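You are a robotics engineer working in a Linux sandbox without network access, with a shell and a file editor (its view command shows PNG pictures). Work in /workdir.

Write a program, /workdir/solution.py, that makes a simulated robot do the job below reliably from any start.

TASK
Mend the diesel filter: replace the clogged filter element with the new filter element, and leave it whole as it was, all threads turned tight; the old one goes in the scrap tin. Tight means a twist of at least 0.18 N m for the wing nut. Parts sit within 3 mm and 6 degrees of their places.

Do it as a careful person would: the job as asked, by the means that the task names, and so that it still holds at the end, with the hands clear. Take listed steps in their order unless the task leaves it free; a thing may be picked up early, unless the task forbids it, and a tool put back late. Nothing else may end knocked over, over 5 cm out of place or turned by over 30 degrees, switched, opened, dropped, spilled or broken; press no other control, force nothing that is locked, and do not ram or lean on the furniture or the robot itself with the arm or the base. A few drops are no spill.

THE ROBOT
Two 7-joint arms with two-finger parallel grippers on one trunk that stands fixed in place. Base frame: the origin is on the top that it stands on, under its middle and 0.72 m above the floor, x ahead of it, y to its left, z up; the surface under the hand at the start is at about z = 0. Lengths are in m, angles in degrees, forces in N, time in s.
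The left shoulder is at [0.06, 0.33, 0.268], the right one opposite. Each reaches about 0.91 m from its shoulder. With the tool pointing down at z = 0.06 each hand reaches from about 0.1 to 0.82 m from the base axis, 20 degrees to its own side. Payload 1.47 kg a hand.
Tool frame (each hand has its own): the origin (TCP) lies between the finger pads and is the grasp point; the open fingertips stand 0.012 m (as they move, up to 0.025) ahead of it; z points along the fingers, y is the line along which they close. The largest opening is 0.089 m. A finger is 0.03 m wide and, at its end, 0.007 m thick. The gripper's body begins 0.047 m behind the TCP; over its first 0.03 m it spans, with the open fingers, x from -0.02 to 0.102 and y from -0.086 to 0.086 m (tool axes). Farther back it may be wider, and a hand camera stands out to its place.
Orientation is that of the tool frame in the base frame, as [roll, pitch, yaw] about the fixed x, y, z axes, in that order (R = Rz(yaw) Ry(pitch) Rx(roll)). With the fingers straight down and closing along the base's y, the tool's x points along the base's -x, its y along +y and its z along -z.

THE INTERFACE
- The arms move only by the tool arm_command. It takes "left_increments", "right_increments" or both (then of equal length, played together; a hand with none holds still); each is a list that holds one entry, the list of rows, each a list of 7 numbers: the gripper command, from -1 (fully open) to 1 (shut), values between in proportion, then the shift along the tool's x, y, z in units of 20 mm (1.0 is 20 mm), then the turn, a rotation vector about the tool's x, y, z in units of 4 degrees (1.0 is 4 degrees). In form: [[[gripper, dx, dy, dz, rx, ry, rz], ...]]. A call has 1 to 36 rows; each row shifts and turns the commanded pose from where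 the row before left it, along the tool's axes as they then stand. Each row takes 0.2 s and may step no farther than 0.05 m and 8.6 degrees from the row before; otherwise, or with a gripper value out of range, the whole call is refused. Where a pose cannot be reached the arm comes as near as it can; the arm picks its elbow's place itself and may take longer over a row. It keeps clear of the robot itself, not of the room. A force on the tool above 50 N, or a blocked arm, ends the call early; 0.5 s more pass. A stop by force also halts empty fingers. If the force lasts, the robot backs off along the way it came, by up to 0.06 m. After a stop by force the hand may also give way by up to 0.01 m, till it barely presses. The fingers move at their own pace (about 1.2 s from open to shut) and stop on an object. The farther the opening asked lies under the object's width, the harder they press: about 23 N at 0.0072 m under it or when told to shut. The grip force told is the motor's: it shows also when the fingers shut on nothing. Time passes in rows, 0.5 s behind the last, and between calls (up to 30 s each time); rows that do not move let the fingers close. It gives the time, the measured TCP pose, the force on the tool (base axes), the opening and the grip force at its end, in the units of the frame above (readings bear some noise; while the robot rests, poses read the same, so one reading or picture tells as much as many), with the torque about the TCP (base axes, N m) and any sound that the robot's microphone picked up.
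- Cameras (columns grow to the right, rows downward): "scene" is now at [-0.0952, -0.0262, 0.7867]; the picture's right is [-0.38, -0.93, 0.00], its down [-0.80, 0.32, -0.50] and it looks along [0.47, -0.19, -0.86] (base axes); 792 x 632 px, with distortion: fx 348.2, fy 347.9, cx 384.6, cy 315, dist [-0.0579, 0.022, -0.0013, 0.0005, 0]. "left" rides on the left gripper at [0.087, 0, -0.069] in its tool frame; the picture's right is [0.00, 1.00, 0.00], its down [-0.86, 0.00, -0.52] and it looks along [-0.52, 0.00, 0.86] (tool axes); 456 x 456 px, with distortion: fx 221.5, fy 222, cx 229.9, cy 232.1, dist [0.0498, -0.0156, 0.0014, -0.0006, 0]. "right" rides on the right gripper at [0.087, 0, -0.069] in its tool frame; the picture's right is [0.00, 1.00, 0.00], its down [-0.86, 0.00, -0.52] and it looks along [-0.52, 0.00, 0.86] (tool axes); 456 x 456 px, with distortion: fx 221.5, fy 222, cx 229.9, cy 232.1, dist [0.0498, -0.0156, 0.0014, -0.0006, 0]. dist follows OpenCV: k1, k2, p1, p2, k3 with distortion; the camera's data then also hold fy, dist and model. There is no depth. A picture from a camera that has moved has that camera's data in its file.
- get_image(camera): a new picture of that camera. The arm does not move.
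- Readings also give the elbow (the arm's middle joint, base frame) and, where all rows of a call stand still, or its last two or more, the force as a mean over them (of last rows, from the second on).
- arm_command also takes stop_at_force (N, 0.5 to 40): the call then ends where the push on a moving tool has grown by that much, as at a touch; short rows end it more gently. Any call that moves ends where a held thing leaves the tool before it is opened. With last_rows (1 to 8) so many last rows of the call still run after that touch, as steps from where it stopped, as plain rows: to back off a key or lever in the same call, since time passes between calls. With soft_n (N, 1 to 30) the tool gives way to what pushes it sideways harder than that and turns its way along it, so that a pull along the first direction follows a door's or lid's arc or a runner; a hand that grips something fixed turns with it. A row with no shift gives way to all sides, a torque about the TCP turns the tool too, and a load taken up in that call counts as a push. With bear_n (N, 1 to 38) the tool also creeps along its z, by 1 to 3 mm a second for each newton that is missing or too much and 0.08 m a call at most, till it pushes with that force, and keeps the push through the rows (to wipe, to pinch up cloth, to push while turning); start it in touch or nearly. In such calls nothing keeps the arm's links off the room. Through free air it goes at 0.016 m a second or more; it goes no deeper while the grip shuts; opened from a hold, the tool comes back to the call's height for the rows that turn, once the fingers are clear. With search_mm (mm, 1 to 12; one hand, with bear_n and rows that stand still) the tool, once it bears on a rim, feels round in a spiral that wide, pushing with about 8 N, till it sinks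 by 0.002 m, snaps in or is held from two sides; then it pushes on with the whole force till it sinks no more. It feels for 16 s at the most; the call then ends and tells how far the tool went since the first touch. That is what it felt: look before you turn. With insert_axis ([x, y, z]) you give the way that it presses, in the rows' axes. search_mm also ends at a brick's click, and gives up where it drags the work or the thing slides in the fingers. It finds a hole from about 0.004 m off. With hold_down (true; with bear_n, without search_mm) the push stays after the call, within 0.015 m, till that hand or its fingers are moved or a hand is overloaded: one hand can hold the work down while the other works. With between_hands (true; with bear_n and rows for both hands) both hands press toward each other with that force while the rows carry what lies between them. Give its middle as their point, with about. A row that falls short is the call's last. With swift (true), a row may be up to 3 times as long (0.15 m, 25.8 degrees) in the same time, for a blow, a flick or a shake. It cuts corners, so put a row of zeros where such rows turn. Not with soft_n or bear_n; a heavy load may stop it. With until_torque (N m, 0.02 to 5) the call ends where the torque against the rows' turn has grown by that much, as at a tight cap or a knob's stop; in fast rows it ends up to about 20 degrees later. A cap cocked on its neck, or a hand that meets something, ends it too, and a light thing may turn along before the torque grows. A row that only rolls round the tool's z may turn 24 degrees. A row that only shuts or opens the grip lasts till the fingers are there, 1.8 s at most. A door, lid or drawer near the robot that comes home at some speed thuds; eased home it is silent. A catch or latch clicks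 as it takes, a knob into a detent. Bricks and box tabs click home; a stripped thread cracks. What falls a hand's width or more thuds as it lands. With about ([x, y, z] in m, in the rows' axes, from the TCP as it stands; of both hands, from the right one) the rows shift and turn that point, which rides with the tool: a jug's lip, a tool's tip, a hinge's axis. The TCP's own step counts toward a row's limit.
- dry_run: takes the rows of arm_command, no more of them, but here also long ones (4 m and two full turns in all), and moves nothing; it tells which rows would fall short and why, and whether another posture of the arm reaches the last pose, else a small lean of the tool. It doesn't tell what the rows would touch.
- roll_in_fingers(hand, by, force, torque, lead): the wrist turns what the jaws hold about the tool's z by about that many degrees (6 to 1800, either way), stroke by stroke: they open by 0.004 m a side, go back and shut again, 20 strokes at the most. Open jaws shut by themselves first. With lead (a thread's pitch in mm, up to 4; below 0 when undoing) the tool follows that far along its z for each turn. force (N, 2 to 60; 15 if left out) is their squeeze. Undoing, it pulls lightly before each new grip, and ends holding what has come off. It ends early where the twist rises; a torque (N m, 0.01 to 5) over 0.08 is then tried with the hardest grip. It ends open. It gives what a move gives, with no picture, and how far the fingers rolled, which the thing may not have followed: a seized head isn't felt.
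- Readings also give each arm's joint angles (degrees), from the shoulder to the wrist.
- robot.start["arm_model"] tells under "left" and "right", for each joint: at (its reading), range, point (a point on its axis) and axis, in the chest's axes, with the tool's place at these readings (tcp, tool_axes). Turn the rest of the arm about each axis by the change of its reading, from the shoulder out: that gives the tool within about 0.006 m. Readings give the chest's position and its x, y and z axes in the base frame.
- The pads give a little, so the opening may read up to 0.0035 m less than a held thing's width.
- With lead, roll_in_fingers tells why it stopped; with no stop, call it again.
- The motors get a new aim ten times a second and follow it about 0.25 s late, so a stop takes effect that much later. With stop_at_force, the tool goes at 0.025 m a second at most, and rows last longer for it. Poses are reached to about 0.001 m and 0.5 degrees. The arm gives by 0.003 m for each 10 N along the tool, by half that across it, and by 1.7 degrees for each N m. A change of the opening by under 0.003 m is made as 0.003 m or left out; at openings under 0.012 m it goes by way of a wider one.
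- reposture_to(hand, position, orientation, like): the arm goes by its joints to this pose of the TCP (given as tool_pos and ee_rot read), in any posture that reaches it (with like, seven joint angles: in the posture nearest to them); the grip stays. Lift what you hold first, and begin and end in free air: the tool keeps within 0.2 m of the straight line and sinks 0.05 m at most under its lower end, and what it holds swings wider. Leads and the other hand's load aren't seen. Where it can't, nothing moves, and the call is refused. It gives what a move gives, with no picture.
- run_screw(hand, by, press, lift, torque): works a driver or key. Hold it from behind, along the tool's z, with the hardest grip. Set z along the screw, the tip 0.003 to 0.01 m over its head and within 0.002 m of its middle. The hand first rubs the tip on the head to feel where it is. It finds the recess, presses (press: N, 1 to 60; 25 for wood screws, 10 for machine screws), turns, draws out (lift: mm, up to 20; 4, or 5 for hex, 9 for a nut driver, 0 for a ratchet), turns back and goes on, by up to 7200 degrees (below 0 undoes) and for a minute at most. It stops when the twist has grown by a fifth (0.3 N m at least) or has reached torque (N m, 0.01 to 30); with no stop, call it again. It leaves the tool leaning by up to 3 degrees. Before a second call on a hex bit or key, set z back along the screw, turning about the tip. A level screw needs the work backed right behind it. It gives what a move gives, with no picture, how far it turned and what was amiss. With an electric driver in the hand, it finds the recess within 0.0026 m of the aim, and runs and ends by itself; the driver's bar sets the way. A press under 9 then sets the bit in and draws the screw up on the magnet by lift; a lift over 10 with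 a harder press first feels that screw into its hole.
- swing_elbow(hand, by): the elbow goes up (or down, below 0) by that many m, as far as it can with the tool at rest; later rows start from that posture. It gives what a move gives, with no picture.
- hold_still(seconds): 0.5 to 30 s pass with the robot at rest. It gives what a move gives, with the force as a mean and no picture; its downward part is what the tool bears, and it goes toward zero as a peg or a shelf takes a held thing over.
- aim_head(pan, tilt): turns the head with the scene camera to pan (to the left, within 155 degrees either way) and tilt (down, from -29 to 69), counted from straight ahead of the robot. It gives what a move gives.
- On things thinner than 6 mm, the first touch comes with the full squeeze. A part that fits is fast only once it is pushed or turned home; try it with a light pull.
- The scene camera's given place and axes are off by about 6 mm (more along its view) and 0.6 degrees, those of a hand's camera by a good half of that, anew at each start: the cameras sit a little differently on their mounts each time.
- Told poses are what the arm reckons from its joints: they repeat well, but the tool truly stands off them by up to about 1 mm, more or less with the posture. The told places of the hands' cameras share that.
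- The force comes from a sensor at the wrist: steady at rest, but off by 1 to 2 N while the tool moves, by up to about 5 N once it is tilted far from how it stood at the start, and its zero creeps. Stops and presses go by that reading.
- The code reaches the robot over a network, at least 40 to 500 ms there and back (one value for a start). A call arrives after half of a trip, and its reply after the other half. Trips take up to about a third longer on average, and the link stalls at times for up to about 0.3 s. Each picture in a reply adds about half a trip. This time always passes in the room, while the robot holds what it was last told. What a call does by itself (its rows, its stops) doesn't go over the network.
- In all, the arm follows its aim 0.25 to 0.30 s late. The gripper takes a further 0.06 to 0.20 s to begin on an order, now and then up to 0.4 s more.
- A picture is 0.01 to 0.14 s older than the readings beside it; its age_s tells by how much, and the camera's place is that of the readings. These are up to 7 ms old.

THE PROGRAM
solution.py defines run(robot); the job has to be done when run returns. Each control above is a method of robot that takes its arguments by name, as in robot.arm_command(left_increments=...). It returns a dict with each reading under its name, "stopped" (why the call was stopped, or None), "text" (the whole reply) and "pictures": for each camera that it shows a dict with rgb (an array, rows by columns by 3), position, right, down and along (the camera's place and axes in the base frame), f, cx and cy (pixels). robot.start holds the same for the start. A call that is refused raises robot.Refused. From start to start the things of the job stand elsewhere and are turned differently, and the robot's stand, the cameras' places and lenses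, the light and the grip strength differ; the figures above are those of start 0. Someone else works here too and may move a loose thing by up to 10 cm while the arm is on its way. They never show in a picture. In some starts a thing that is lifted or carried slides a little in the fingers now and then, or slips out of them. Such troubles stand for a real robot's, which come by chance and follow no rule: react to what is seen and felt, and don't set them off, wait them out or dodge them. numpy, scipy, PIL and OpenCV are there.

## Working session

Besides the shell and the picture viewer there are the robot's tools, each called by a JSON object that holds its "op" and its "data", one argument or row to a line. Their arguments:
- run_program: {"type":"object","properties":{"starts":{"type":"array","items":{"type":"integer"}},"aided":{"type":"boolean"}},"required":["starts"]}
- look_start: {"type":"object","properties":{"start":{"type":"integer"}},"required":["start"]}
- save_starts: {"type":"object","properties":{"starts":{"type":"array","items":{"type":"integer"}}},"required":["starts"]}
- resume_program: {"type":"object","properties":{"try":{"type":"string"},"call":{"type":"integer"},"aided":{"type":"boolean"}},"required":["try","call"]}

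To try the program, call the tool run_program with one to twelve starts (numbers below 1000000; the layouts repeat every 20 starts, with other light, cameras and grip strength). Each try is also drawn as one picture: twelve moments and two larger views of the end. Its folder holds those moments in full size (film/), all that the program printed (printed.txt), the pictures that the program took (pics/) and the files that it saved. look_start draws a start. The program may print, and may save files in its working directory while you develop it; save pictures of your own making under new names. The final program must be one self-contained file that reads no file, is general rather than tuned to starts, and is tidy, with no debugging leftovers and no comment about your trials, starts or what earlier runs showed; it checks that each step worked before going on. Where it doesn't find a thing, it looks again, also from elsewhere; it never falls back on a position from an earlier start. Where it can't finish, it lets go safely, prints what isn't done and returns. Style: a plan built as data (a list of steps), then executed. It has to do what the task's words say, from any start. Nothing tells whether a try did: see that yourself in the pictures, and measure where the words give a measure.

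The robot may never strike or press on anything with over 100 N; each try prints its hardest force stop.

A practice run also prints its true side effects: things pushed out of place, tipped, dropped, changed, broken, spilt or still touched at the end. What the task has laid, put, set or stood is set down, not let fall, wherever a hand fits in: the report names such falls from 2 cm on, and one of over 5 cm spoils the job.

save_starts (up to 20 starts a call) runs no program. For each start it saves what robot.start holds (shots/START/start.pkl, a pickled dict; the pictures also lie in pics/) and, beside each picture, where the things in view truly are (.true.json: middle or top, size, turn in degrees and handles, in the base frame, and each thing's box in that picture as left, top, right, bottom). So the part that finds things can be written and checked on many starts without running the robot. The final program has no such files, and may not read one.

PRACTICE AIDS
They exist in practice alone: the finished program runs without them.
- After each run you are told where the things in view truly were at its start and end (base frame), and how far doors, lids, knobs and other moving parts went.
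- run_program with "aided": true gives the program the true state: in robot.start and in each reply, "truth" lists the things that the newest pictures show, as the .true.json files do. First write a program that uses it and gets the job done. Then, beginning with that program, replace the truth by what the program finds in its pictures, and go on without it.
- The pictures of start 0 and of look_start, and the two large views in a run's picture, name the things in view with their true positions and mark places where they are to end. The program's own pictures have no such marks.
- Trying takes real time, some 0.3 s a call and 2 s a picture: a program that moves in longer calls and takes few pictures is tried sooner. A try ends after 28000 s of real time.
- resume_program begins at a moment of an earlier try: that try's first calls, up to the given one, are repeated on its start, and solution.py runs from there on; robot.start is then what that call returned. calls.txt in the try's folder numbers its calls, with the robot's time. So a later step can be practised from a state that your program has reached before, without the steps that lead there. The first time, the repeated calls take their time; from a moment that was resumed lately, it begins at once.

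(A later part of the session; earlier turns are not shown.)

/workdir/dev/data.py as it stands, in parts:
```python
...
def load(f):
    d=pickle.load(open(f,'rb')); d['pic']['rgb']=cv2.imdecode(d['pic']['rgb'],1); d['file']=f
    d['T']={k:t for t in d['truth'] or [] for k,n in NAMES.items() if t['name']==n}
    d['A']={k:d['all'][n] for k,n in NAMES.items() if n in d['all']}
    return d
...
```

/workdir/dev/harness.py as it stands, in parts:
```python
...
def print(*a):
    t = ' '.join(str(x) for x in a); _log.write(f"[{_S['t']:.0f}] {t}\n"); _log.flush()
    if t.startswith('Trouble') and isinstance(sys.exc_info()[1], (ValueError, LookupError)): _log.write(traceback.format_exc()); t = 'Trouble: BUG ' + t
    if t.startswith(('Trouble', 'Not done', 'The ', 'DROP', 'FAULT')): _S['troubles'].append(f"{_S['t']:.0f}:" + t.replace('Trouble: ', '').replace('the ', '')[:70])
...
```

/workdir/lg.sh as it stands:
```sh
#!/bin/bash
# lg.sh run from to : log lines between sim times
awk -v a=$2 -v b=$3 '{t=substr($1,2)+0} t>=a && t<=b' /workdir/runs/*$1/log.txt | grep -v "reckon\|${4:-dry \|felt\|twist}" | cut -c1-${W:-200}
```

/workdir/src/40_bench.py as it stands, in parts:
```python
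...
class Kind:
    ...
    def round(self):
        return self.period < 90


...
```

{"op": "run_program", "data": {
  "starts": [161,165,175,163,164,166,174,176,177,160,162,167],
  "aided": true
}}

```text
start 161: the program ran to its end; ended at 1548 s after 733 calls; force stops 0; side effects: df tin was pushed out of place; picture: runs/023_start161/film.png
truly, at the start (base frame, m): new filter element middle [0.514, -0.031, 0.025], turned -86.0 degrees; filter cover middle [0.3, 0.141, 0.106], turned -90.0 degrees; copper washer middle [0.3, 0.141, 0.143], turned -90.0 degrees; wing nut middle [0.3, 0.141, 0.157], turned -90.0 degrees; scrap tin middle [0.143, -0.044, 0.028], turned 94.0 degrees; thick short bolt middle [0.452, 0.369, 0.011], turned 67.0 degrees; filter body middle [0.3, 0.141, 0.084], turned -90.0 degrees; rubber seal middle [0.379, -0.159, 0.033], turned -90.0 degrees; small nut middle [0.476, 0.387, 0.007], turned -30.0 degrees; thin short bolt middle [0.478, 0.405, 0.009], turned 105.0 degrees; big nut middle [0.469, 0.421, 0.009], turned -70.0 degrees; small nut middle [0.492, 0.376, 0.007], turned -50.0 degrees; rubber seal middle [0.321, -0.159, 0.033], turned -90.0 degrees; flat washer middle [0.503, 0.393, 0.005], turned -90.0 degrees; big nut middle [0.495, 0.427, 0.009], turned -90.0 degrees; ball stud middle [0.544, 0.412, 0.016], turned to -0.0 degrees (shut 0.0, open 22.0)
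truly, at the end (base frame, m): new filter element middle [0.299, 0.141, 0.07], turned 45.0 degrees; filter cover middle [0.301, 0.141, 0.106], turned -89.0 degrees; copper washer middle [0.3, 0.141, 0.142], turned -92.0 degrees; wing nut middle [0.3, 0.141, 0.157], turned -106.0 degrees; clogged filter element middle [0.112, -0.042, 0.039], turned 89.0 degrees; scrap tin middle [0.114, -0.042, 0.018], turned 90.0 degrees; filter body middle [0.3, 0.141, 0.084], turned -90.0 degrees; filter board middle [0.3, 0.066, 0.008], turned -90.0 degrees; rubber seal middle [0.321, -0.159, 0.033], turned -90.0 degrees; rubber seal middle [0.263, -0.159, 0.033], turned -90.0 degrees; rubber seal middle [0.379, -0.159, 0.033], turned -90.0 degrees; rubber seal middle [0.205, -0.159, 0.033], turned -90.0 degrees; dust ring middle [0.321, -0.239, 0.033], turned -90.0 degrees; dust ring middle [0.263, -0.239, 0.033], turned -90.0 degrees; dust ring middle [0.379, -0.239, 0.033], turned -90.0 degrees
truly, parts that move: ball stud turns from 0 (shut) to 22 (open) degrees: -0 at the start, -0 to -0 on the way, -0 at the end
370:right arm did not get there: stopped in row 4 (right hand): held thing | 761:right arm did not get there: stopped in row 5 (right hand): held thing | 901:jaws did not close on pressure plate | 954:jaws did not close on pressure plate | 1010:jaws did not close on pressure plate | 1073:jaws did not close on pressure plate | 1126:jaws did not close on pressure plate | 1226:right arm did not get there: stopped in row 4 (right hand): held thing | 1516:The wing nut is turned tight with 0.29 N m. | 1548:The filter is mended. t=1548

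start 165: the program ran to its end; ended at 667 s after 417 calls; force stops 0; side effects: none; picture: runs/023_start165/film.png
truly, at the start (base frame, m): new filter element middle [0.437, -0.025, 0.05], turned 175.0 degrees; filter cover middle [0.35, 0.091, 0.106], turned -90.0 degrees; copper washer middle [0.35, 0.091, 0.143], turned -90.0 degrees; wing nut middle [0.35, 0.091, 0.157], turned -90.0 degrees; scrap tin middle [0.19, -0.065, 0.028], turned 114.0 degrees; rubber seal middle [0.429, -0.209, 0.033], turned -90.0 degrees; rubber seal middle [0.371, -0.209, 0.033], turned -90.0 degrees; dust ring middle [0.429, -0.289, 0.033], turned -90.0 degrees; pebble middle [0.654, -0.216, 0.004], turned -71.0 degrees; filter board middle [0.35, 0.016, 0.008], turned -90.0 degrees; rubber seal middle [0.313, -0.209, 0.033], turned -90.0 degrees; leaflet middle [0.821, -0.187, 0.133], turned -83.0 degrees; filter body middle [0.35, 0.091, 0.084], turned -90.0 degrees; dust ring middle [0.371, -0.289, 0.033], turned -90.0 degrees; pebble middle [0.65, -0.277, 0.005], turned 53.0 degrees; dust ring middle [0.313, -0.289, 0.033], turned -90.0 degrees
truly, at the end (base frame, m): new filter element middle [0.35, 0.09, 0.07], turned 175.0 degrees; filter cover middle [0.351, 0.09, 0.106], turned -90.0 degrees; copper washer middle [0.35, 0.09, 0.142], turned -91.0 degrees; wing nut middle [0.35, 0.09, 0.157], turned -105.0 degrees; clogged filter element middle [0.16, -0.048, 0.046], turned 92.0 degrees; scrap tin middle [0.165, -0.046, 0.025], turned 91.0 degrees; filter body middle [0.35, 0.09, 0.084], turned -90.0 degrees; filter board middle [0.35, 0.016, 0.008], turned -90.0 degrees; rubber seal middle [0.371, -0.209, 0.033], turned -90.0 degrees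; rubber seal middle [0.313, -0.209, 0.033], turned -90.0 degrees; rubber seal middle [0.429, -0.209, 0.033], turned -90.0 degrees; rubber seal middle [0.255, -0.209, 0.033], turned -90.0 degrees; dust ring middle [0.371, -0.289, 0.033], turned -90.0 degrees; dust ring middle [0.313, -0.289, 0.033], turned -90.0 degrees; dust ring middle [0.429, -0.289, 0.033], turned -90.0 degrees; dust ring middle [0.255, -0.289, 0.033], turned -90.0 degrees
645:The wing nut is turned tight with 0.30 N m. | 667:The filter is mended. t=667

start 175: the program ran to its end; ended at 645 s after 381 calls; force stops 0; side effects: none; picture: runs/023_start175/film.png
truly, at the start (base frame, m): new filter element middle [0.388, -0.13, 0.05], turned 4.0 degrees; filter cover middle [0.3, 0.091, 0.106], turned -90.0 degrees; copper washer middle [0.3, 0.091, 0.143], turned -90.0 degrees; wing nut middle [0.3, 0.091, 0.157], turned -90.0 degrees; scrap tin middle [0.146, -0.094, 0.029], turned -104.0 degrees; rubber seal middle [0.379, -0.209, 0.033], turned -90.0 degrees; thick short bolt middle [0.452, 0.319, 0.011], turned 67.0 degrees; rubber seal middle [0.321, -0.209, 0.033], turned -90.0 degrees; small nut middle [0.476, 0.337, 0.007], turned -30.0 degrees; thin short bolt middle [0.478, 0.355, 0.009], turned 105.0 degrees; small nut middle [0.492, 0.326, 0.007], turned -50.0 degrees; rubber seal middle [0.263, -0.209, 0.033], turned -90.0 degrees; big nut middle [0.469, 0.371, 0.009], turned -70.0 degrees; flat washer middle [0.503, 0.343, 0.005], turned -90.0 degrees; filter body middle [0.3, 0.091, 0.084], turned -90.0 degrees; big nut middle [0.495, 0.377, 0.009], turned -90.0 degrees
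truly, at the end (base frame, m): new filter element middle [0.3, 0.09, 0.07], turned 4.0 degrees; filter cover middle [0.3, 0.089, 0.106], turned -90.0 degrees; copper washer middle [0.299, 0.09, 0.142], turned -90.0 degrees; wing nut middle [0.3, 0.09, 0.157], turned -105.0 degrees; clogged filter element middle [0.125, -0.087, 0.047], turned -81.0 degrees; scrap tin middle [0.144, -0.094, 0.029], turned -103.0 degrees; filter body middle [0.3, 0.09, 0.084], turned -90.0 degrees; filter board middle [0.3, 0.016, 0.008], turned -90.0 degrees; rubber seal middle [0.321, -0.209, 0.033], turned -90.0 degrees; rubber seal middle [0.263, -0.209, 0.033], turned -90.0 degrees; rubber seal middle [0.379, -0.209, 0.033], turned -90.0 degrees; rubber seal middle [0.205, -0.209, 0.033], turned -90.0 degrees; dust ring middle [0.321, -0.289, 0.033], turned -90.0 degrees; dust ring middle [0.263, -0.289, 0.033], turned -90.0 degrees; dust ring middle [0.379, -0.289, 0.033], turned -90.0 degrees
621:The wing nut is turned tight with 0.27 N m. | 645:The filter is mended. t=645

start 163: the program ran to its end; ended at 726 s after 435 calls; force stops 0; side effects: none; picture: runs/023_start163/film.png
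truly, at the start (base frame, m): new filter element middle [0.564, -0.033, 0.026], turned -104.0 degrees; filter cover middle [0.35, 0.141, 0.106], turned -90.0 degrees; copper washer middle [0.35, 0.141, 0.143], turned -90.0 degrees; wing nut middle [0.35, 0.141, 0.157], turned -90.0 degrees; scrap tin middle [0.251, -0.037, 0.033], turned 30.0 degrees; thick short bolt middle [0.502, 0.369, 0.011], turned 67.0 degrees; thin short bolt middle [0.528, 0.405, 0.009], turned 105.0 degrees; filter body middle [0.35, 0.141, 0.084], turned -90.0 degrees; small nut middle [0.526, 0.387, 0.007], turned -30.0 degrees; rubber seal middle [0.429, -0.159, 0.033], turned -90.0 degrees; big nut middle [0.519, 0.421, 0.009], turned -70.0 degrees; small nut middle [0.542, 0.376, 0.007], turned -50.0 degrees; rubber seal middle [0.371, -0.159, 0.033], turned -90.0 degrees; big nut middle [0.545, 0.427, 0.009], turned -90.0 degrees; flat washer middle [0.553, 0.393, 0.005], turned -90.0 degrees; filter board middle [0.35, 0.066, 0.008], turned -90.0 degrees
truly, at the end (base frame, m): new filter element middle [0.35, 0.14, 0.07], turned -137.0 degrees; filter cover middle [0.35, 0.139, 0.106], turned -90.0 degrees; copper washer middle [0.349, 0.14, 0.142], turned -108.0 degrees; wing nut middle [0.35, 0.14, 0.157], turned -103.0 degrees; clogged filter element middle [0.252, -0.038, 0.054], turned -105.0 degrees; scrap tin middle [0.251, -0.037, 0.033], turned 30.0 degrees; filter body middle [0.35, 0.14, 0.084], turned -90.0 degrees; filter board middle [0.35, 0.066, 0.008], turned -90.0 degrees; rubber seal middle [0.371, -0.159, 0.033], turned -90.0 degrees; rubber seal middle [0.313, -0.159, 0.033], turned -90.0 degrees; rubber seal middle [0.429, -0.159, 0.033], turned -90.0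 degrees; rubber seal middle [0.255, -0.159, 0.033], turned -90.0 degrees; dust ring middle [0.371, -0.239, 0.033], turned -90.0 degrees; dust ring middle [0.313, -0.239, 0.033], turned -90.0 degrees; dust ring middle [0.429, -0.239, 0.033], turned -90.0 degrees; dust ring middle [0.255, -0.239, 0.033], turned -90.0 degrees
truly, parts that move: ball stud turns from 0 (shut) to 22 (open) degrees: -0 at the start, -0 to -0 on the way, -0 at the end
457:pressure plate is not where it was | 701:The wing nut is turned tight with 0.25 N m. | 726:The filter is mended. t=726

start 164: the program ran to its end; ended at 692 s after 426 calls; force stops 0; side effects: none; picture: runs/023_start164/film.png
truly, at the start (base frame, m): new filter element middle [0.558, 0.027, 0.025], turned 84.0 degrees; filter cover middle [0.35, 0.191, 0.106], turned -90.0 degrees; copper washer middle [0.35, 0.191, 0.143], turned -90.0 degrees; wing nut middle [0.35, 0.191, 0.157], turned -90.0 degrees; scrap tin middle [0.305, 0.016, 0.033], turned -107.0 degrees; big nut middle [0.519, 0.471, 0.009], turned -70.0 degrees; thick short bolt middle [0.502, 0.419, 0.011], turned 67.0 degrees; thin short bolt middle [0.528, 0.455, 0.009], turned 105.0 degrees; big nut middle [0.545, 0.477, 0.009], turned -90.0 degrees; small nut middle [0.526, 0.437, 0.007], turned -30.0 degrees; small nut middle [0.542, 0.426, 0.007], turned -50.0 degrees; flat washer middle [0.553, 0.443, 0.005], turned -90.0 degrees; ball stud middle [0.594, 0.462, 0.016], turned to -0.0 degrees (shut 0.0, open 22.0); bolt nut middle [0.611, 0.52, 0.012], turned -94.0 degrees; rubber seal middle [0.313, -0.109, 0.033], turned -90.0 degrees; ball joint middle [0.63, 0.447, 0.014], turned 122.0 degrees
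truly, at the end (base frame, m): new filter element middle [0.35, 0.192, 0.07], turned -120.0 degrees; filter cover middle [0.35, 0.192, 0.106], turned -90.0 degrees; copper washer middle [0.35, 0.192, 0.142], turned -72.0 degrees; wing nut middle [0.35, 0.192, 0.157], turned -105.0 degrees; clogged filter element middle [0.305, 0.017, 0.054], turned -107.0 degrees; scrap tin middle [0.305, 0.016, 0.033], turned -107.0 degrees; filter body middle [0.35, 0.192, 0.084], turned -90.0 degrees; filter board middle [0.35, 0.116, 0.008], turned -90.0 degrees; rubber seal middle [0.371, -0.109, 0.033], turned -90.0 degrees; rubber seal middle [0.313, -0.109, 0.033], turned -90.0 degrees; rubber seal middle [0.429, -0.109, 0.033], turned -90.0 degrees; rubber seal middle [0.255, -0.109, 0.033], turned -90.0 degrees; dust ring middle [0.371, -0.189, 0.033], turned -90.0 degrees; dust ring middle [0.313, -0.189, 0.033], turned -90.0 degrees; dust ring middle [0.429, -0.189, 0.033], turned -90.0 degrees; dust ring middle [0.255, -0.189, 0.033], turned -90.0 degrees
truly, parts that move: ball stud turns from 0 (shut) to 22 (open) degrees: -0 at the start, -0 to -0 on the way, -0 at the end
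666:The wing nut is turned tight with 0.30 N m. | 692:The filter is mended. t=692

start 166: the program ran to its end; ended at 1144 s after 559 calls; force stops 0; side effects: none; picture: runs/023_start166/film.png
truly, at the start (base frame, m): new filter element middle [0.561, -0.078, 0.025], turned -84.0 degrees; filter cover middle [0.35, 0.091, 0.106], turned -90.0 degrees; copper washer middle [0.35, 0.091, 0.143], turned -90.0 degrees; wing nut middle [0.35, 0.091, 0.157], turned -90.0 degrees; scrap tin middle [0.266, -0.086, 0.033], turned 28.0 degrees; rubber seal middle [0.371, -0.209, 0.033], turned -90.0 degrees; rubber seal middle [0.429, -0.209, 0.033], turned -90.0 degrees; filter body middle [0.35, 0.091, 0.084], turned -90.0 degrees; rubber seal middle [0.313, -0.209, 0.033], turned -90.0 degrees; rubber seal middle [0.255, -0.209, 0.033], turned -90.0 degrees; filter board middle [0.35, 0.016, 0.008], turned -90.0 degrees; dust ring middle [0.371, -0.289, 0.033], turned -90.0 degrees; dust ring middle [0.429, -0.289, 0.033], turned -90.0 degrees; dust ring middle [0.313, -0.289, 0.033], turned -90.0 degrees; dust ring middle [0.255, -0.289, 0.033], turned -90.0 degrees; thick short bolt middle [0.502, 0.319, 0.011], turned 67.0 degrees
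truly, at the end (base frame, m): new filter element middle [0.349, 0.091, 0.07], turned -75.0 degrees; filter cover middle [0.351, 0.091, 0.106], turned -91.0 degrees; copper washer middle [0.41, 0.046, 0.018], turned -130.0 degrees; wing nut middle [0.453, 0.112, 0.027], turned 45.0 degrees; clogged filter element middle [0.268, -0.085, 0.054], turned -107.0 degrees; scrap tin middle [0.266, -0.086, 0.033], turned 28.0 degrees; filter body middle [0.35, 0.091, 0.084], turned -90.0 degrees; filter board middle [0.35, 0.016, 0.008], turned -90.0 degrees; rubber seal middle [0.371, -0.209, 0.033], turned -90.0 degrees; rubber seal middle [0.313, -0.209, 0.033], turned -90.0 degrees; rubber seal middle [0.429, -0.209, 0.033], turned -90.0 degrees; rubber seal middle [0.255, -0.209, 0.033], turned -90.0 degrees; dust ring middle [0.371, -0.289, 0.033], turned -90.0 degrees; dust ring middle [0.313, -0.289, 0.033], turned -90.0 degrees; dust ring middle [0.429, -0.289, 0.033], turned -90.0 degrees
truly, parts that move: ball stud turns from 0 (shut) to 22 (open) degrees: -0 at the start, -0 to -0 on the way, -0 at the end
638:right arm did not get there: stopped in row 5 (right hand): held thing | 758:right arm did not get there: stopped in row 26 (right hand): held thin | 911:jaws did not close on copper washer | 962:jaws did not close on copper washer | 1012:jaws did not close on copper washer | 1068:right arm did not get there: stopped in row 1 (right hand): held thing | 1080:there is no way to get at copper washer | 1130:jaws did not close on copper washer | 1144:Not done: fit copper washer; start wing nut on its thread; tighten win t=1144

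start 174: the program ran to its end; ended at 892 s after 535 calls; force stops 0; side effects: none; picture: runs/023_start174/film.png
truly, at the start (base frame, m): new filter element middle [0.549, -0.015, 0.025], turned 95.0 degrees; filter cover middle [0.35, 0.091, 0.106], turned -90.0 degrees; copper washer middle [0.35, 0.091, 0.143], turned -90.0 degrees; wing nut middle [0.35, 0.091, 0.157], turned -90.0 degrees; scrap tin middle [0.298, -0.092, 0.033], turned -79.0 degrees; rubber seal middle [0.371, -0.209, 0.033], turned -90.0 degrees; rubber seal middle [0.429, -0.209, 0.033], turned -90.0 degrees; rubber seal middle [0.313, -0.209, 0.033], turned -90.0 degrees; filter board middle [0.35, 0.016, 0.008], turned -90.0 degrees; filter body middle [0.35, 0.091, 0.084], turned -90.0 degrees; rubber seal middle [0.255, -0.209, 0.033], turned -90.0 degrees; thick short bolt middle [0.502, 0.319, 0.011], turned 67.0 degrees; dust ring middle [0.371, -0.289, 0.033], turned -90.0 degrees; dust ring middle [0.429, -0.289, 0.033], turned -90.0 degrees; dust ring middle [0.313, -0.289, 0.033], turned -90.0 degrees; small nut middle [0.526, 0.337, 0.007], turned -30.0 degrees
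truly, at the end (base frame, m): new filter element middle [0.349, 0.091, 0.07], turned 135.0 degrees; filter cover middle [0.35, 0.091, 0.106], turned -90.0 degrees; copper washer middle [0.349, 0.09, 0.142], turned -55.0 degrees; wing nut middle [0.35, 0.091, 0.157], turned -105.0 degrees; clogged filter element middle [0.298, -0.093, 0.054], turned -79.0 degrees; scrap tin middle [0.298, -0.092, 0.033], turned -79.0 degrees; filter body middle [0.35, 0.091, 0.084], turned -90.0 degrees; filter board middle [0.35, 0.016, 0.008], turned -90.0 degrees; rubber seal middle [0.371, -0.209, 0.033], turned -90.0 degrees; rubber seal middle [0.313, -0.209, 0.033], turned -90.0 degrees; rubber seal middle [0.429, -0.209, 0.033], turned -90.0 degrees; rubber seal middle [0.255, -0.209, 0.033], turned -90.0 degrees; dust ring middle [0.371, -0.289, 0.033], turned -90.0 degrees; dust ring middle [0.313, -0.289, 0.033], turned -90.0 degrees; dust ring middle [0.429, -0.289, 0.033], turned -90.0 degrees; dust ring middle [0.255, -0.289, 0.033], turned -90.0 degrees
truly, parts that move: ball stud turns from 0 (shut) to 22 (open) degrees: -0 at the start, -0 to -0 on the way, -0 at the end
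121:right arm did not get there: stopped in row 5 (right hand): held thing | 490:right arm did not get there: stopped in row 1 (right hand): held thing | 534:jaws did not close on pressure plate | 641:right arm did not get there: stopped in row 8 (right hand): held thing | 868:The wing nut is turned tight with 0.26 N m. | 892:The filter is mended. t=892

start 176: the program ran to its end; ended at 819 s after 452 calls; force stops 0; side effects: none; picture: runs/023_start176/film.png
truly, at the start (base frame, m): new filter element middle [0.499, -0.116, 0.025], turned -87.0 degrees; filter cover middle [0.3, 0.091, 0.106], turned -90.0 degrees; copper washer middle [0.3, 0.091, 0.143], turned -90.0 degrees; wing nut middle [0.3, 0.091, 0.157], turned -90.0 degrees; scrap tin middle [0.21, -0.095, 0.033], turned -81.0 degrees; rubber seal middle [0.379, -0.209, 0.033], turned -90.0 degrees; rubber seal middle [0.321, -0.209, 0.033], turned -90.0 degrees; filter body middle [0.3, 0.091, 0.084], turned -90.0 degrees; filter board middle [0.3, 0.016, 0.008], turned -90.0 degrees; rubber seal middle [0.263, -0.209, 0.033], turned -90.0 degrees; dust ring middle [0.379, -0.289, 0.033], turned -90.0 degrees; rubber seal middle [0.205, -0.209, 0.033], turned -90.0 degrees; dust ring middle [0.321, -0.289, 0.033], turned -90.0 degrees; thick short bolt middle [0.452, 0.319, 0.011], turned 67.0 degrees; dust ring middle [0.263, -0.289, 0.033], turned -90.0 degrees; small nut middle [0.476, 0.337, 0.007], turned -30.0 degrees
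truly, at the end (base frame, m): new filter element middle [0.3, 0.091, 0.07], turned 75.0 degrees; filter cover middle [0.3, 0.09, 0.106], turned -94.0 degrees; copper washer middle [0.3, 0.091, 0.142], turned -108.0 degrees; wing nut middle [0.3, 0.09, 0.157], turned -106.0 degrees; clogged filter element middle [0.209, -0.095, 0.054], turned -76.0 degrees; scrap tin middle [0.21, -0.095, 0.033], turned -81.0 degrees; filter body middle [0.3, 0.09, 0.084], turned -90.0 degrees; filter board middle [0.3, 0.016, 0.008], turned -90.0 degrees; rubber seal middle [0.321, -0.209, 0.033], turned -90.0 degrees; rubber seal middle [0.263, -0.209, 0.033], turned -90.0 degrees; rubber seal middle [0.379, -0.209, 0.033], turned -90.0 degrees; rubber seal middle [0.205, -0.209, 0.033], turned -90.0 degrees; dust ring middle [0.321, -0.289, 0.033], turned -90.0 degrees; dust ring middle [0.263, -0.289, 0.033], turned -90.0 degrees; dust ring middle [0.379, -0.289, 0.033], turned -90.0 degrees; dust ring middle [0.205, -0.289, 0.033], turned -90.0 degrees
truly, parts that move: ball stud turns from 0 (shut) to 22 (open) degrees: -0 at the start, -0 to -0 on the way, -0 at the end
523:right arm did not get there: stopped in row 6 (right hand): held thing | 796:The wing nut is turned tight with 0.28 N m. | 819:The filter is mended. t=819

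start 177: the program ran to its end; ended at 695 s after 415 calls; force stops 0; side effects: none; picture: runs/023_start177/film.png
truly, at the start (base frame, m): new filter element middle [0.544, -0.063, 0.025], turned 86.0 degrees; filter cover middle [0.35, 0.141, 0.106], turned -90.0 degrees; copper washer middle [0.35, 0.141, 0.143], turned -90.0 degrees; wing nut middle [0.35, 0.141, 0.157], turned -90.0 degrees; scrap tin middle [0.29, -0.034, 0.033], turned -90.0 degrees; rubber seal middle [0.313, -0.159, 0.033], turned -90.0 degrees; rubber seal middle [0.371, -0.159, 0.033], turned -90.0 degrees; rubber seal middle [0.255, -0.159, 0.033], turned -90.0 degrees; rubber seal middle [0.429, -0.159, 0.033], turned -90.0 degrees; filter board middle [0.35, 0.066, 0.008], turned -90.0 degrees; filter body middle [0.35, 0.141, 0.084], turned -90.0 degrees; dust ring middle [0.313, -0.239, 0.033], turned -90.0 degrees; dust ring middle [0.371, -0.239, 0.033], turned -90.0 degrees; dust ring middle [0.255, -0.239, 0.033], turned -90.0 degrees; dust ring middle [0.429, -0.239, 0.033], turned -90.0 degrees; thick short bolt middle [0.502, 0.369, 0.011], turned 67.0 degrees
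truly, at the end (base frame, m): new filter element middle [0.35, 0.14, 0.07], turned 61.0 degrees; filter cover middle [0.35, 0.14, 0.106], turned -90.0 degrees; copper washer middle [0.35, 0.14, 0.142], turned -120.0 degrees; wing nut middle [0.35, 0.14, 0.157], turned -103.0 degrees; clogged filter element middle [0.291, -0.034, 0.054], turned -90.0 degrees; scrap tin middle [0.29, -0.034, 0.033], turned -90.0 degrees; filter body middle [0.35, 0.14, 0.084], turned -90.0 degrees; filter board middle [0.35, 0.066, 0.008], turned -90.0 degrees; rubber seal middle [0.371, -0.159, 0.033], turned -90.0 degrees; rubber seal middle [0.313, -0.159, 0.033], turned -90.0 degrees; rubber seal middle [0.429, -0.159, 0.033], turned -90.0 degrees; rubber seal middle [0.255, -0.159, 0.033], turned -90.0 degrees; dust ring middle [0.371, -0.239, 0.033], turned -90.0 degrees; dust ring middle [0.313, -0.239, 0.033], turned -90.0 degrees; dust ring middle [0.429, -0.239, 0.033], turned -90.0 degrees; dust ring middle [0.255, -0.239, 0.033], turned -90.0 degrees
truly, parts that move: ball stud turns from 0 (shut) to 22 (open) degrees: -0 at the start, -0 to -0 on the way, -0 at the end
667:The wing nut is turned tight with 0.29 N m. | 695:The filter is mended. t=695

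start 160: the program ran to its end; ended at 683 s after 391 calls; force stops 0; side effects: none; picture: runs/023_start160/film.png
truly, at the start (base frame, m): new filter element middle [0.406, -0.204, 0.05], turned 57.0 degrees; filter cover middle [0.3, -0.009, 0.106], turned -90.0 degrees; copper washer middle [0.3, -0.009, 0.143], turned -90.0 degrees; wing nut middle [0.3, -0.009, 0.157], turned -90.0 degrees; scrap tin middle [0.24, -0.184, 0.033], turned -90.0 degrees; rubber seal middle [0.379, -0.309, 0.033], turned -90.0 degrees; rubber seal middle [0.321, -0.309, 0.033], turned -90.0 degrees; dust ring middle [0.379, -0.389, 0.033], turned -90.0 degrees; rubber seal middle [0.263, -0.309, 0.033], turned -90.0 degrees; dust ring middle [0.321, -0.389, 0.033], turned -90.0 degrees; dust ring middle [0.263, -0.389, 0.033], turned -90.0 degrees; filter body middle [0.3, -0.009, 0.084], turned -90.0 degrees; rubber seal middle [0.205, -0.309, 0.033], turned -90.0 degrees; lorry joint cross middle [0.28, -0.536, 0.094], turned -90.0 degrees; dust ring middle [0.205, -0.389, 0.033], turned -90.0 degrees; thick short bolt middle [0.452, 0.219, 0.011], turned 67.0 degrees
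truly, at the end (base frame, m): new filter element middle [0.3, -0.009, 0.07], turned 86.0 degrees; filter cover middle [0.299, -0.009, 0.106], turned -91.0 degrees; copper washer middle [0.3, -0.009, 0.142], turned -83.0 degrees; wing nut middle [0.3, -0.009, 0.157], turned -109.0 degrees; clogged filter element middle [0.24, -0.183, 0.054], turned -95.0 degrees; scrap tin middle [0.24, -0.184, 0.033], turned -90.0 degrees; filter body middle [0.3, -0.009, 0.084], turned -91.0 degrees; filter board middle [0.3, -0.084, 0.008], turned -90.0 degrees; rubber seal middle [0.321, -0.309, 0.033], turned -90.0 degrees; rubber seal middle [0.263, -0.309, 0.033], turned -90.0 degrees; rubber seal middle [0.379, -0.309, 0.033], turned -90.0 degrees; rubber seal middle [0.205, -0.309, 0.033], turned -90.0 degrees; wash basin middle [0.551, 0.7, 0.169], turned -90.0 degrees; dust ring middle [0.321, -0.389, 0.033], turned -90.0 degrees; emery paper middle [0.489, 0.728, 0.114], its own corners [[0.482, 0.699, 0.104], [0.519, 0.732, 0.104], [0.494, 0.758, 0.104], [0.456, 0.725, 0.11]], 85% lying open; dust ring middle [0.263, -0.389, 0.033], turned -90.0 degrees
truly, parts that move: ball stud turns from 0 (shut) to 22 (open) degrees: -0 at the start, -0 to -0 on the way, -0 at the end
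657:The wing nut is turned tight with 0.33 N m. | 682:The filter is mended. t=682

start 162: the program ran to its end; ended at 673 s after 405 calls; force stops 0; side effects: none; picture: runs/023_start162/film.png
truly, at the start (base frame, m): new filter element middle [0.514, -0.126, 0.035], turned 54.0 degrees; filter cover middle [0.35, 0.041, 0.106], turned -90.0 degrees; copper washer middle [0.35, 0.041, 0.143], turned -90.0 degrees; wing nut middle [0.35, 0.041, 0.157], turned -90.0 degrees; scrap tin middle [0.257, -0.121, 0.033], turned 126.0 degrees; rubber seal middle [0.371, -0.259, 0.033], turned -90.0 degrees; rubber seal middle [0.429, -0.259, 0.033], turned -90.0 degrees; rubber seal middle [0.313, -0.259, 0.033], turned -90.0 degrees; filter board middle [0.35, -0.034, 0.008], turned -90.0 degrees; filter body middle [0.35, 0.041, 0.084], turned -90.0 degrees; rubber seal middle [0.255, -0.259, 0.033], turned -90.0 degrees; dust ring middle [0.371, -0.339, 0.033], turned -90.0 degrees; dust ring middle [0.429, -0.339, 0.033], turned -90.0 degrees; dust ring middle [0.313, -0.339, 0.033], turned -90.0 degrees; dust ring middle [0.255, -0.339, 0.033], turned -90.0 degrees; thick short bolt middle [0.502, 0.269, 0.011], turned 67.0 degrees
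truly, at the end (base frame, m): new filter element middle [0.35, 0.04, 0.07], turned 53.0 degrees; filter cover middle [0.35, 0.04, 0.106], turned -91.0 degrees; copper washer middle [0.35, 0.041, 0.142], turned -91.0 degrees; wing nut middle [0.35, 0.04, 0.157], turned -109.0 degrees; clogged filter element middle [0.257, -0.12, 0.054], turned -99.0 degrees; scrap tin middle [0.257, -0.121, 0.033], turned 126.0 degrees; filter body middle [0.35, 0.04, 0.084], turned -91.0 degrees; filter board middle [0.35, -0.034, 0.008], turned -90.0 degrees; rubber seal middle [0.371, -0.259, 0.033], turned -90.0 degrees; rubber seal middle [0.313, -0.259, 0.033], turned -90.0 degrees; rubber seal middle [0.429, -0.259, 0.033], turned -90.0 degrees; rubber seal middle [0.255, -0.259, 0.033], turned -90.0 degrees; dust ring middle [0.371, -0.339, 0.033], turned -90.0 degrees; dust ring middle [0.313, -0.339, 0.033], turned -90.0 degrees; dust ring middle [0.429, -0.339, 0.033], turned -90.0 degrees
truly, parts that move: ball stud turns from 0 (shut) to 22 (open) degrees: -0 at the start, -0 to -0 on the way, -0 at the end
407:pressure plate is not where it was | 649:The wing nut is turned tight with 0.27 N m. | 673:The filter is mended. t=673

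start 167: the program ran to its end; ended at 728 s after 428 calls; force stops 0; side effects: none; picture: runs/023_start167/film.png
truly, at the start (base frame, m): new filter element middle [0.403, -0.127, 0.05], turned 161.0 degrees; filter cover middle [0.3, 0.041, 0.106], turned -90.0 degrees; copper washer middle [0.3, 0.041, 0.143], turned -90.0 degrees; wing nut middle [0.3, 0.041, 0.157], turned -90.0 degrees; scrap tin middle [0.196, -0.126, 0.033], turned 148.0 degrees; rubber seal middle [0.379, -0.259, 0.033], turned -90.0 degrees; rubber seal middle [0.321, -0.259, 0.033], turned -90.0 degrees; rubber seal middle [0.263, -0.259, 0.033], turned -90.0 degrees; filter body middle [0.3, 0.041, 0.084], turned -90.0 degrees; dust ring middle [0.379, -0.339, 0.033], turned -90.0 degrees; dust ring middle [0.321, -0.339, 0.033], turned -90.0 degrees; rubber seal middle [0.205, -0.259, 0.033], turned -90.0 degrees; dust ring middle [0.263, -0.339, 0.033], turned -90.0 degrees; filter board middle [0.3, -0.034, 0.008], turned -90.0 degrees; thick short bolt middle [0.452, 0.269, 0.011], turned 67.0 degrees; dust ring middle [0.205, -0.339, 0.033], turned -90.0 degrees
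truly, at the end (base frame, m): new filter element middle [0.3, 0.042, 0.07], turned 161.0 degrees; filter cover middle [0.301, 0.042, 0.106], turned -90.0 degrees; copper washer middle [0.3, 0.041, 0.142], turned -90.0 degrees; wing nut middle [0.3, 0.041, 0.157], turned -105.0 degrees; clogged filter element middle [0.197, -0.125, 0.054], turned -83.0 degrees; scrap tin middle [0.196, -0.125, 0.033], turned 148.0 degrees; filter body middle [0.3, 0.041, 0.084], turned -90.0 degrees; filter board middle [0.3, -0.033, 0.008], turned -90.0 degrees; rubber seal middle [0.321, -0.259, 0.033], turned -90.0 degrees; rubber seal middle [0.263, -0.259, 0.033], turned -90.0 degrees; rubber seal middle [0.379, -0.259, 0.033], turned -90.0 degrees; rubber seal middle [0.205, -0.259, 0.033], turned -90.0 degrees; dust ring middle [0.321, -0.339, 0.033], turned -90.0 degrees; dust ring middle [0.263, -0.339, 0.033], turned -90.0 degrees; dust ring middle [0.379, -0.339, 0.033], turned -90.0 degrees; dust ring middle [0.205, -0.339, 0.033], turned -90.0 degrees
truly, parts that move: ball stud turns from 0 (shut) to 22 (open) degrees: -0 at the start, -0 to -0 on the way, -0 at the end
340:right arm did not get there: stopped in row 20 (right hand): held thin | 703:The wing nut is turned tight with 0.27 N m. | 728:The filter is mended. t=728
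```

```bash
cd /workdir && W=200 ./lg.sh 023_start161 745 960 "dry \|twist"; echo; W=200 ./lg.sh 023_start166 745 965 "dry \|twist"; for d in runs/0*_start1{01,21,61,05,45,65,35,75}; do [ -f $d/log.txt ] && echo $d && grep "tin e=" $d/log.txt | sed 's/.*\[\([0-9]*\)\].* at \(([^)]*)\).*true d=\(([^)]*)\) tilt \(.*\)/\1 \2 \4/' | tr '\n' ';'; echo; done
```

```text
[748]   sighted p59 True plate e=0.72 c=0.46 x=501 at (209.5 54.4 22.1) tilt 0 | true d=(0.5 0.4 0.1) tilt 0
[753]     felt -0.0 (-0.3 -0.1 0.1) [-0.   0.   0.2] [-0.3  0.6  0. ]
[753]   sighted p60 True plate e=0.62 c=0.36 x=441 at (209.6 54.4 22.1) tilt 0 | true d=(0.6 0.4 0.1) tilt 0
[756]   grasped plate (209.5 54.4 44.1) y0 l0 w0 w 0.02
[760]   #359 stopped in row 5 (right hand): the held thing left the tool [0.2089, 0.0544, 0.1564] [-0.6, 0.4, -0.1] w 0.0
[761] Trouble: the right arm did not get there: stopped in row 5 (right hand): the held thing left the tool; the commanded pose is now the measured one
[776]   REPOSTURE [ 92.8  -3.2 -32.8  99.8  -1.8  82.9 -29.9] (300.5 66.5 350.0) y-90 l0 w89
[778]    ->  [ 56.1  -2.7   2.6 100.    0.   82.8 -31.4]
[778]   regrouped; truth {'plate': ([0.209, 0.055, 0.022], 0)}
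[795]   inspect p63 True (209.6 54.7 59.2) plate e=0.81 c=0.55 x=745 at (209.2 55.8 12.8) tilt 179 | true d=(0.2 0.8 -9.2) tilt 0
[795]  grasp plate (202.5 60.1 42.2) y-213 l40 w54
[817]   REPOSTURE [-12.7 -39.7  77.9 103.8  -1.3  89.2  94. ] (202.5 60.1 350.0) y-213 l40 w54
[820]    ->  [ 77.7   0.6  12.1 101.2 -33.3 100.6 123. ]
[823]   sighted p64 True plate e=0.78 c=0.76 x=523 at (209.4 55.5 12.8) tilt 179 | true d=(0.4 0.5 -9.2) tilt 0
[828]     felt 0.0 (0.1 -0.7 -0.1) [-0.03  0.12 -0.23] [-0.5  0.3 -0.1]
[828]   sighted p65 True plate e=0.74 c=0.61 x=577 at (209.3 55.6 12.9) tilt 179 | true d=(0.3 0.6 -9.1) tilt 0
[832]   grasped plate (202.0 58.4 42.2) y-202 l40 w0 w 0.0421
[833]  set_down plate (398.4 49.2 49.0) y-135 l-40 w54
[845]   #397 stopped in row 10 (right hand): TOUCH [0.3992, 0.0491, 0.0494] [-0.2, -0.2, 0.1] w 0.0421
[845]     felt 12.4 (0.6 0.0 0.0) [ 0.01 -0.08 -0.02] [-0.2 -0.2  0.1]
[851]   #400 right hand out of reach, approached as far as the arm can: row 6 (row 6: the arm is stretched; short by 0.01 m and 0.0 degrees) [0.3981, 0.0489, 0.2585] [-0.7, -0.1, -0.1] w 0.054
[871]   inspect p68 True (378.9 29.7 36.1) plate e=0.81 c=0.43 x=761 at (371.5 14.0 12.4) tilt 179 | true d=(0.5 -0.0 -9.6) tilt 0
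[871]  grasp plate (374.6 6.7 41.7) y-68 l40 w54
[893]   sighted p69 True plate e=0.79 c=0.51 x=523 at (371.3 14.2 12.4) tilt 179 | true d=(0.3 0.2 -9.6) tilt 0
[897]     felt -0.0 (-0.3 0.7 0.1) [ 0.13  0.17 -0.13] [-0.7  0.   0. ]
[897]   sighted p70 True plate e=0.76 c=0.71 x=576 at (371.4 14.3 12.5) tilt 179 | true d=(0.4 0.3 -9.5) tilt 0
[901] Trouble: the jaws did not close on the pressure plate
[913]   regrouped; truth {'plate': ([0.372, 0.018, 0.022], 0)}
[931]   inspect p73 True (371.3 14.2 12.4) plate e=0.82 c=0.56 x=742 at (372.6 18.0 12.5) tilt 179 | true d=(0.6 -0.0 -9.5) tilt 0
[931]  grasp plate (374.6 18.2 41.7) y-177 l-30 w54
[946]   sighted p74 True plate e=0.41 c=0.64 x=382 at (373.5 17.3 12.5) tilt 179 | true d=(1.5 -0.7 -9.5) tilt 0
[950]     felt -0.0 (0.4 0.7 -0.1) [ 0.01 -0.1  -0.29] [-1.  -0.6  1.1]
[950]   sighted p75 True plate e=0.38 c=0.54 x=400 at (374.2 16.9 12.5) tilt 179 | true d=(2.2 -1.1 -9.5) tilt 0
[954] Trouble: the jaws did not close on the pressure plate

[752]   #360 stopped in row 26 (right hand): the held thing left the tool [0.3568, 0.0874, 0.1937] [0.1, 0.2, 0.3] w 0.0
[758] Trouble: the right arm did not get there: stopped in row 26 (right hand): the held thing left the tool; the commanded pose is now the measured one
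[772]   regrouped; truth {'washer': ([0.404, 0.04, 0.025], 31)}
[788]   inspect p59 False (448.4 33.7 193.9) washer e=0.29 c=0.29 x=361 at (418.6 33.9 38.2) tilt 78 | true d=(14.6 -6.1 13.2) tilt 31
[814]   REPOSTURE [-36.8 -43.   60.3 101.   36.8 101.2  23.3] (291.0 15.9 380.0) y-180 l0 w89
[818]    ->  [ 53.8 -11.2   2.  104.    0.7  87.3  55.6]
[818]   places washer ['(351.1 91.0)', '(294.0 -64.0)', '(408.0 42.0)', '(504.0 -98.0)', '(314.0 -204.0)', '(374.0 -206.0)', '(254.0 -206.0)'] [0.404, 0.04, 0.025]
[831]   inspect p66 False (351.1 91.0 153.0) washer e=0.34 c=0.12 x=571 at (320.5 105.6 139.9) tilt 87 | true d=(-83.5 65.6 114.9) tilt 31
[852]   inspect p69 False (294.0 -64.0 10.2) washer e=0.47 c=-0.64 x=271 at (306.2 -37.0 40.1) tilt 67 | true d=(-97.8 -77.0 15.1) tilt 31
[879]   inspect p72 True (408.0 42.0 10.2) washer e=0.79 c=-0.31 x=527 at (404.4 39.3 26.4) tilt 31 | true d=(0.4 -0.7 1.4) tilt 31
[879]  grasp washer (420.8 39.1 45.9) y-1 l40 w42
[898]   REPOSTURE [  15.7   54.3   60.5   33.4  -10.3  129.1 -115.9] (420.8 39.1 350.0) y-1 l40 w42
[900]    ->  [  24.2   49.3   29.1   31.4   10.5  130.2 -125. ]
[902]   sighted p73 True washer e=0.82 c=-0.20 x=263 at (403.4 39.8 26.4) tilt 31 | true d=(-0.6 -0.2 1.4) tilt 31
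[908]     felt -0.0 (0.5 0.4 0.8) [-0.07  0.1   0.27] [-0.4  0.9  0.5]
[908]   sighted p74 True washer e=0.76 c=0.37 x=322 at (403.3 39.6 26.4) tilt 31 | true d=(-0.7 -0.4 1.4) tilt 31
[911] Trouble: the jaws did not close on the copper washer
[922]   REPOSTURE [ 13.1  -6.9  34.4 103.3   3.8  81.9 -43. ] (351.0 15.9 350.0) y-90 l0 w89
[924]    ->  [ 47.1  -4.9   2.7 102.3   0.2  82.8 -40.1]
[924]   regrouped; truth {'washer': ([0.402, 0.043, 0.025], 36)}
[942]   inspect p77 True (403.4 39.8 26.4) washer e=0.78 c=-0.26 x=512 at (402.2 43.0 25.8) tilt 34 | true d=(0.2 0.0 0.8) tilt 36
[942]  grasp washer (414.9 42.7 48.5) y-182 l-20 w42
[954]   sighted p78 True washer e=0.76 c=0.82 x=297 at (402.4 42.8 25.8) tilt 34 | true d=(0.4 -0.2 0.8) tilt 36
[958]     felt -0.0 (-0.4 -0.1 0.2) [-0.09  0.   -0.29] [-0.3  0.4  0.3]
[958]   sighted p79 True washer e=0.68 c=0.84 x=334 at (402.4 42.7 25.8) tilt 34 | true d=(0.4 -0.3 0.8) tilt 36
[962] Trouble: the jaws did not close on the copper washer
runs/014_start101
68 (142.9 -43.5 28.9) 12;373 (110.7 -44.5 30.4) 9;414 (117.2 -41.4 25.9) 9;446 (116.1 -42.1 25.9) 9;
runs/016_start121
62 (143.8 -43.3 28.3) 12;443 (116.4 -40.0 26.9) 9;461 (119.0 -41.8 25.0) 9;493 (117.6 -42.3 25.0) 9;
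runs/023_start161
86 (143.6 -43.5 28.8) 12;552 (108.2 -44.4 32.7) 9;601 (118.1 -41.8 25.6) 9;640 (116.7 -42.2 25.6) 9;
runs/015_start105
66 (189.5 -64.8 29.7) 9;315 (168.0 -53.6 13.8) 9;356 (164.8 -47.8 26.3) 9;388 (164.4 -48.4 26.3) 9;
runs/017_start145
63 (188.8 -63.7 28.8) 9;339 (161.3 -49.0 27.6) 9;375 (164.5 -47.1 25.4) 9;429 (152.9 -43.5 17.7) 0;488 (153.0 -43.5 17.6) 0;556 (152.9 -43.5 17.7) 0;628 (153.1 -43.6 18.0) 0;698 (153.0 -43.6 17.9) 0;769 (153.0 -43.5 17.7) 0;
runs/022_start145
57 (189.1 -63.8 29.2) 9;301 (158.0 -48.2 31.8) 9;338 (164.6 -47.0 25.8) 9;396 (164.4 -46.8 25.9) 9;482 (164.1 -47.5 25.9) 9;
runs/023_start165
64 (189.9 -64.2 29.0) 9;308 (159.4 -45.6 28.9) 9;346 (166.4 -47.1 25.1) 9;376 (166.2 -47.5 25.1) 9;
runs/016_start135
70 (146.1 -93.9 29.6) 11;368 (145.0 -93.7 29.8) 11;397 (144.7 -93.6 29.8) 11;
runs/023_start175
62 (145.4 -94.0 29.8) 11;312 (144.3 -94.0 29.8) 11;341 (145.1 -93.9 29.8) 11;
```

```bash
cd /workdir && cat > /tmp/q.py <<'E'
import pickle,glob,sys
for run in sys.argv[1:]:
    last=None; o=[]
    for f in sorted(glob.glob(f'/workdir/runs/{run}/*.pk')):
        d=pickle.load(open(f,'rb')); t={x['name']:x for x in d['truth'] or []}.get('scrap tin')
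        if t and (t['centre'],t['yaw'],t['tilt'])!=last:
            last=(t['centre'],t['yaw'],t['tilt']); o.append(f"{d['rep']['time_s']:.0f}s {f.split('/')[-1][4:13]} {[round(c*1e3) for c in t['centre']]} y{t['yaw']} t{t['tilt']}")
    print(run,' | '.join(o))
E
python3 /tmp/q.py 023_start161 016_start121 023_start165 017_start145; W=170 ./lg.sh 023_start161 545 660 "dry \|twist"
```

```text
023_start161 4s find_filt [143, -44, 28] y94.0 t12 | 176s clear_new [142, -43, 28] y92.0 t12 | 345s clear_nut [118, -42, 25] y90.0 t9 | 500s clear_cov [117, -42, 25] y90.0 t9 | 919s fit_plate [116, -42, 25] y90.0 t9 | 1091s fit_plate [115, -42, 25] y90.0 t9 | 1334s fit_washe [114, -42, 25] y90.0 t9 | 1516s tighten.p [114, -42, 18] y90.0 t0
016_start121 3s find_filt [143, -44, 28] y94.0 t12 | 134s clear_new [142, -44, 28] y93.0 t12 | 273s clear_nut [119, -42, 25] y90.0 t9 | 296s clear_was [118, -42, 25] y90.0 t9 | 510s scrap_old [117, -41, 25] y90.0 t9 | 677s tighten.p [116, -41, 25] y90.0 t9 | 764s tighten.p [114, -41, 25] y90.0 t9
023_start165 5s find_filt [190, -65, 28] y114.0 t9 | 222s clear_nut [166, -48, 25] y92.0 t9 | 249s clear_was [165, -48, 25] y92.0 t9 | 273s clear_cov [165, -47, 25] y92.0 t9 | 392s scrap_old [165, -46, 25] y91.0 t9
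017_start145 4s find_filt [190, -65, 28] y114.0 t9 | 230s clear_nut [165, -48, 25] y93.0 t9 | 269s clear_was [165, -48, 25] y92.0 t9 | 423s scrap_old [153, -44, 18] y98.0 t0
[552]   inspect p41 False (143.6 -43.5 28.8) tin e=0.45 c=0.02 x=3087 at (108.2 -44.4 32.7) tilt 10 | true d=(-8.8 -2.4 7.7) tilt 9
[579]   places tin ['(115.5 -43.5)', '(125.5 -38.5)', '(295.5 126.5)'] [0.117, -0.042, 0.025]
[601]   inspect p48 True (115.5 -43.5 17.5) tin e=0.65 c=0.19 x=3019 at (118.1 -41.8 25.6) tilt 10 | true d=(1.1 0.2 0.6) tilt 9
[601]  grasp old (300.4 141.1 110.1) y0 l0 w68
[614]   sighted p49 True body e=0.69 c=-0.26 x=1419 at (300.7 141.5 84.1) tilt 0 | true d=(0.7 0.5 0.1) tilt 0
[614]   sighted p49 True old e=0.64 c=0.54 x=420 at (300.6 141.5 70.1) tilt 0 | true d=(0.6 0.5 0.1) tilt 0
[622]     felt 0.0 (0.6 -0.1 0.1) [0.   0.   0.12] [-0.4  0.8  0.4]
[625]   grasped old (300.7 141.4 110.1) y-0 l0 w0 w 0.0521
[640]   sighted p50 True tin e=0.64 c=-0.39 x=821 at (116.7 -42.2 25.6) tilt 10 | true d=(-0.3 -0.2 0.6) tilt 9
[640]  set_down old (119.0 -42.4 90.8) y-180 l0 w64
[649]   #304 stopped in row 10 (right hand): TOUCH [0.1196, -0.0421, 0.0909] [0.0, 0.9, 0.5] w 0.0521
[649]     felt 12.1 (0.5 0.4 0.0) [ 0.1  -0.08  0.14] [0.  0.9 0.5]
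```

View /workdir/runs/023_start161/film.png

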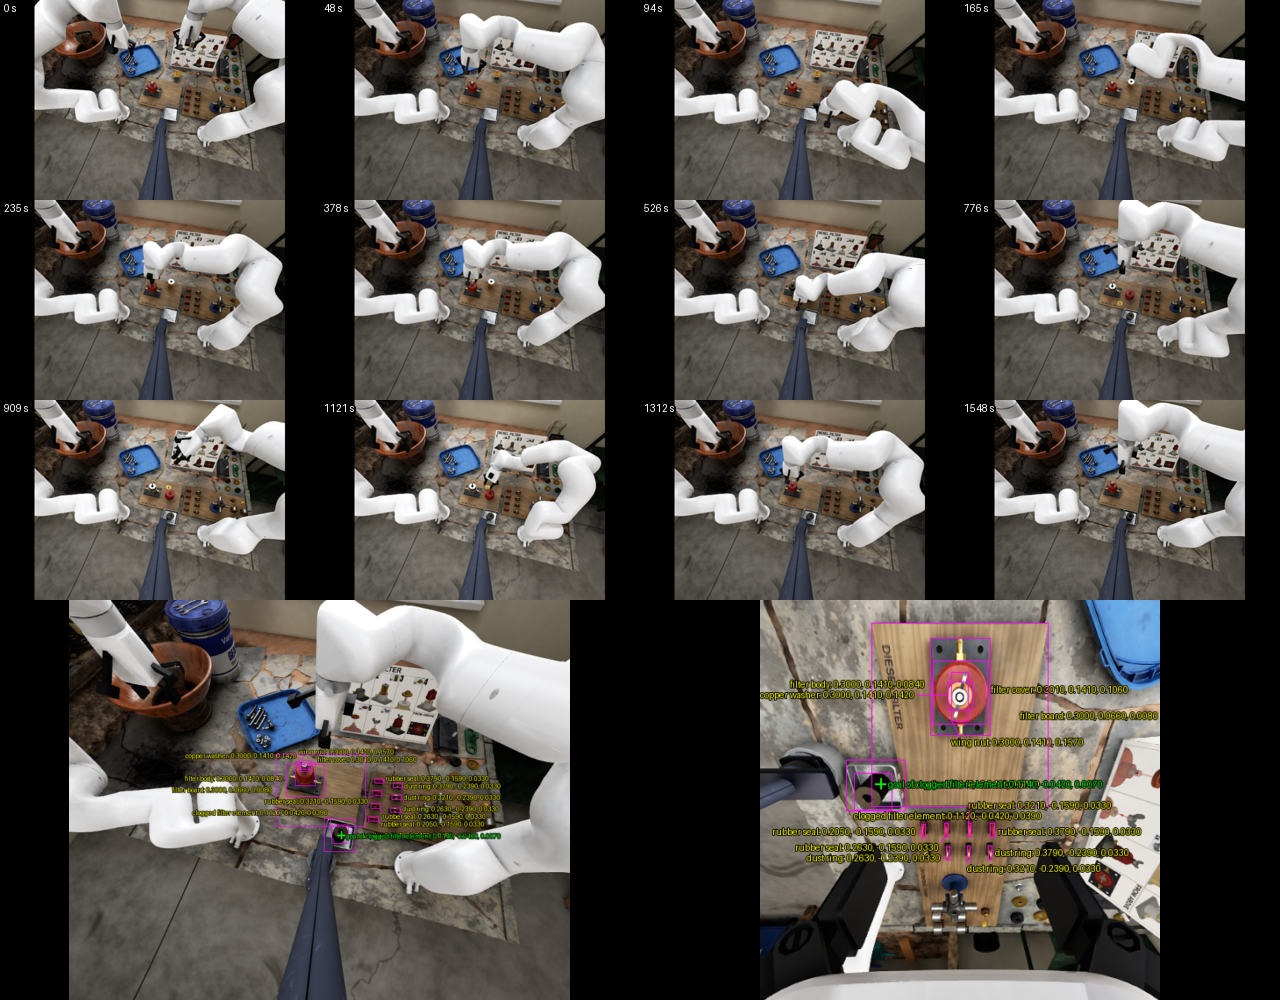

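```bash
cd /workdir && cat > solution.py <<'E'
def run(robot):
    last = None
    for k in range(60):
        r = robot.hold_still(seconds=30)
        if k < 10 or k % 4 == 3:
            r = robot.get_image(camera='right')
            t = [(x['centre'], x['yaw'], x['tilt']) for x in r.get('truth') or [] if x['name'] == 'scrap tin']
            if t != last: print(30 * k + 30, t)
            last = t
E
```

```text
(no output)
```

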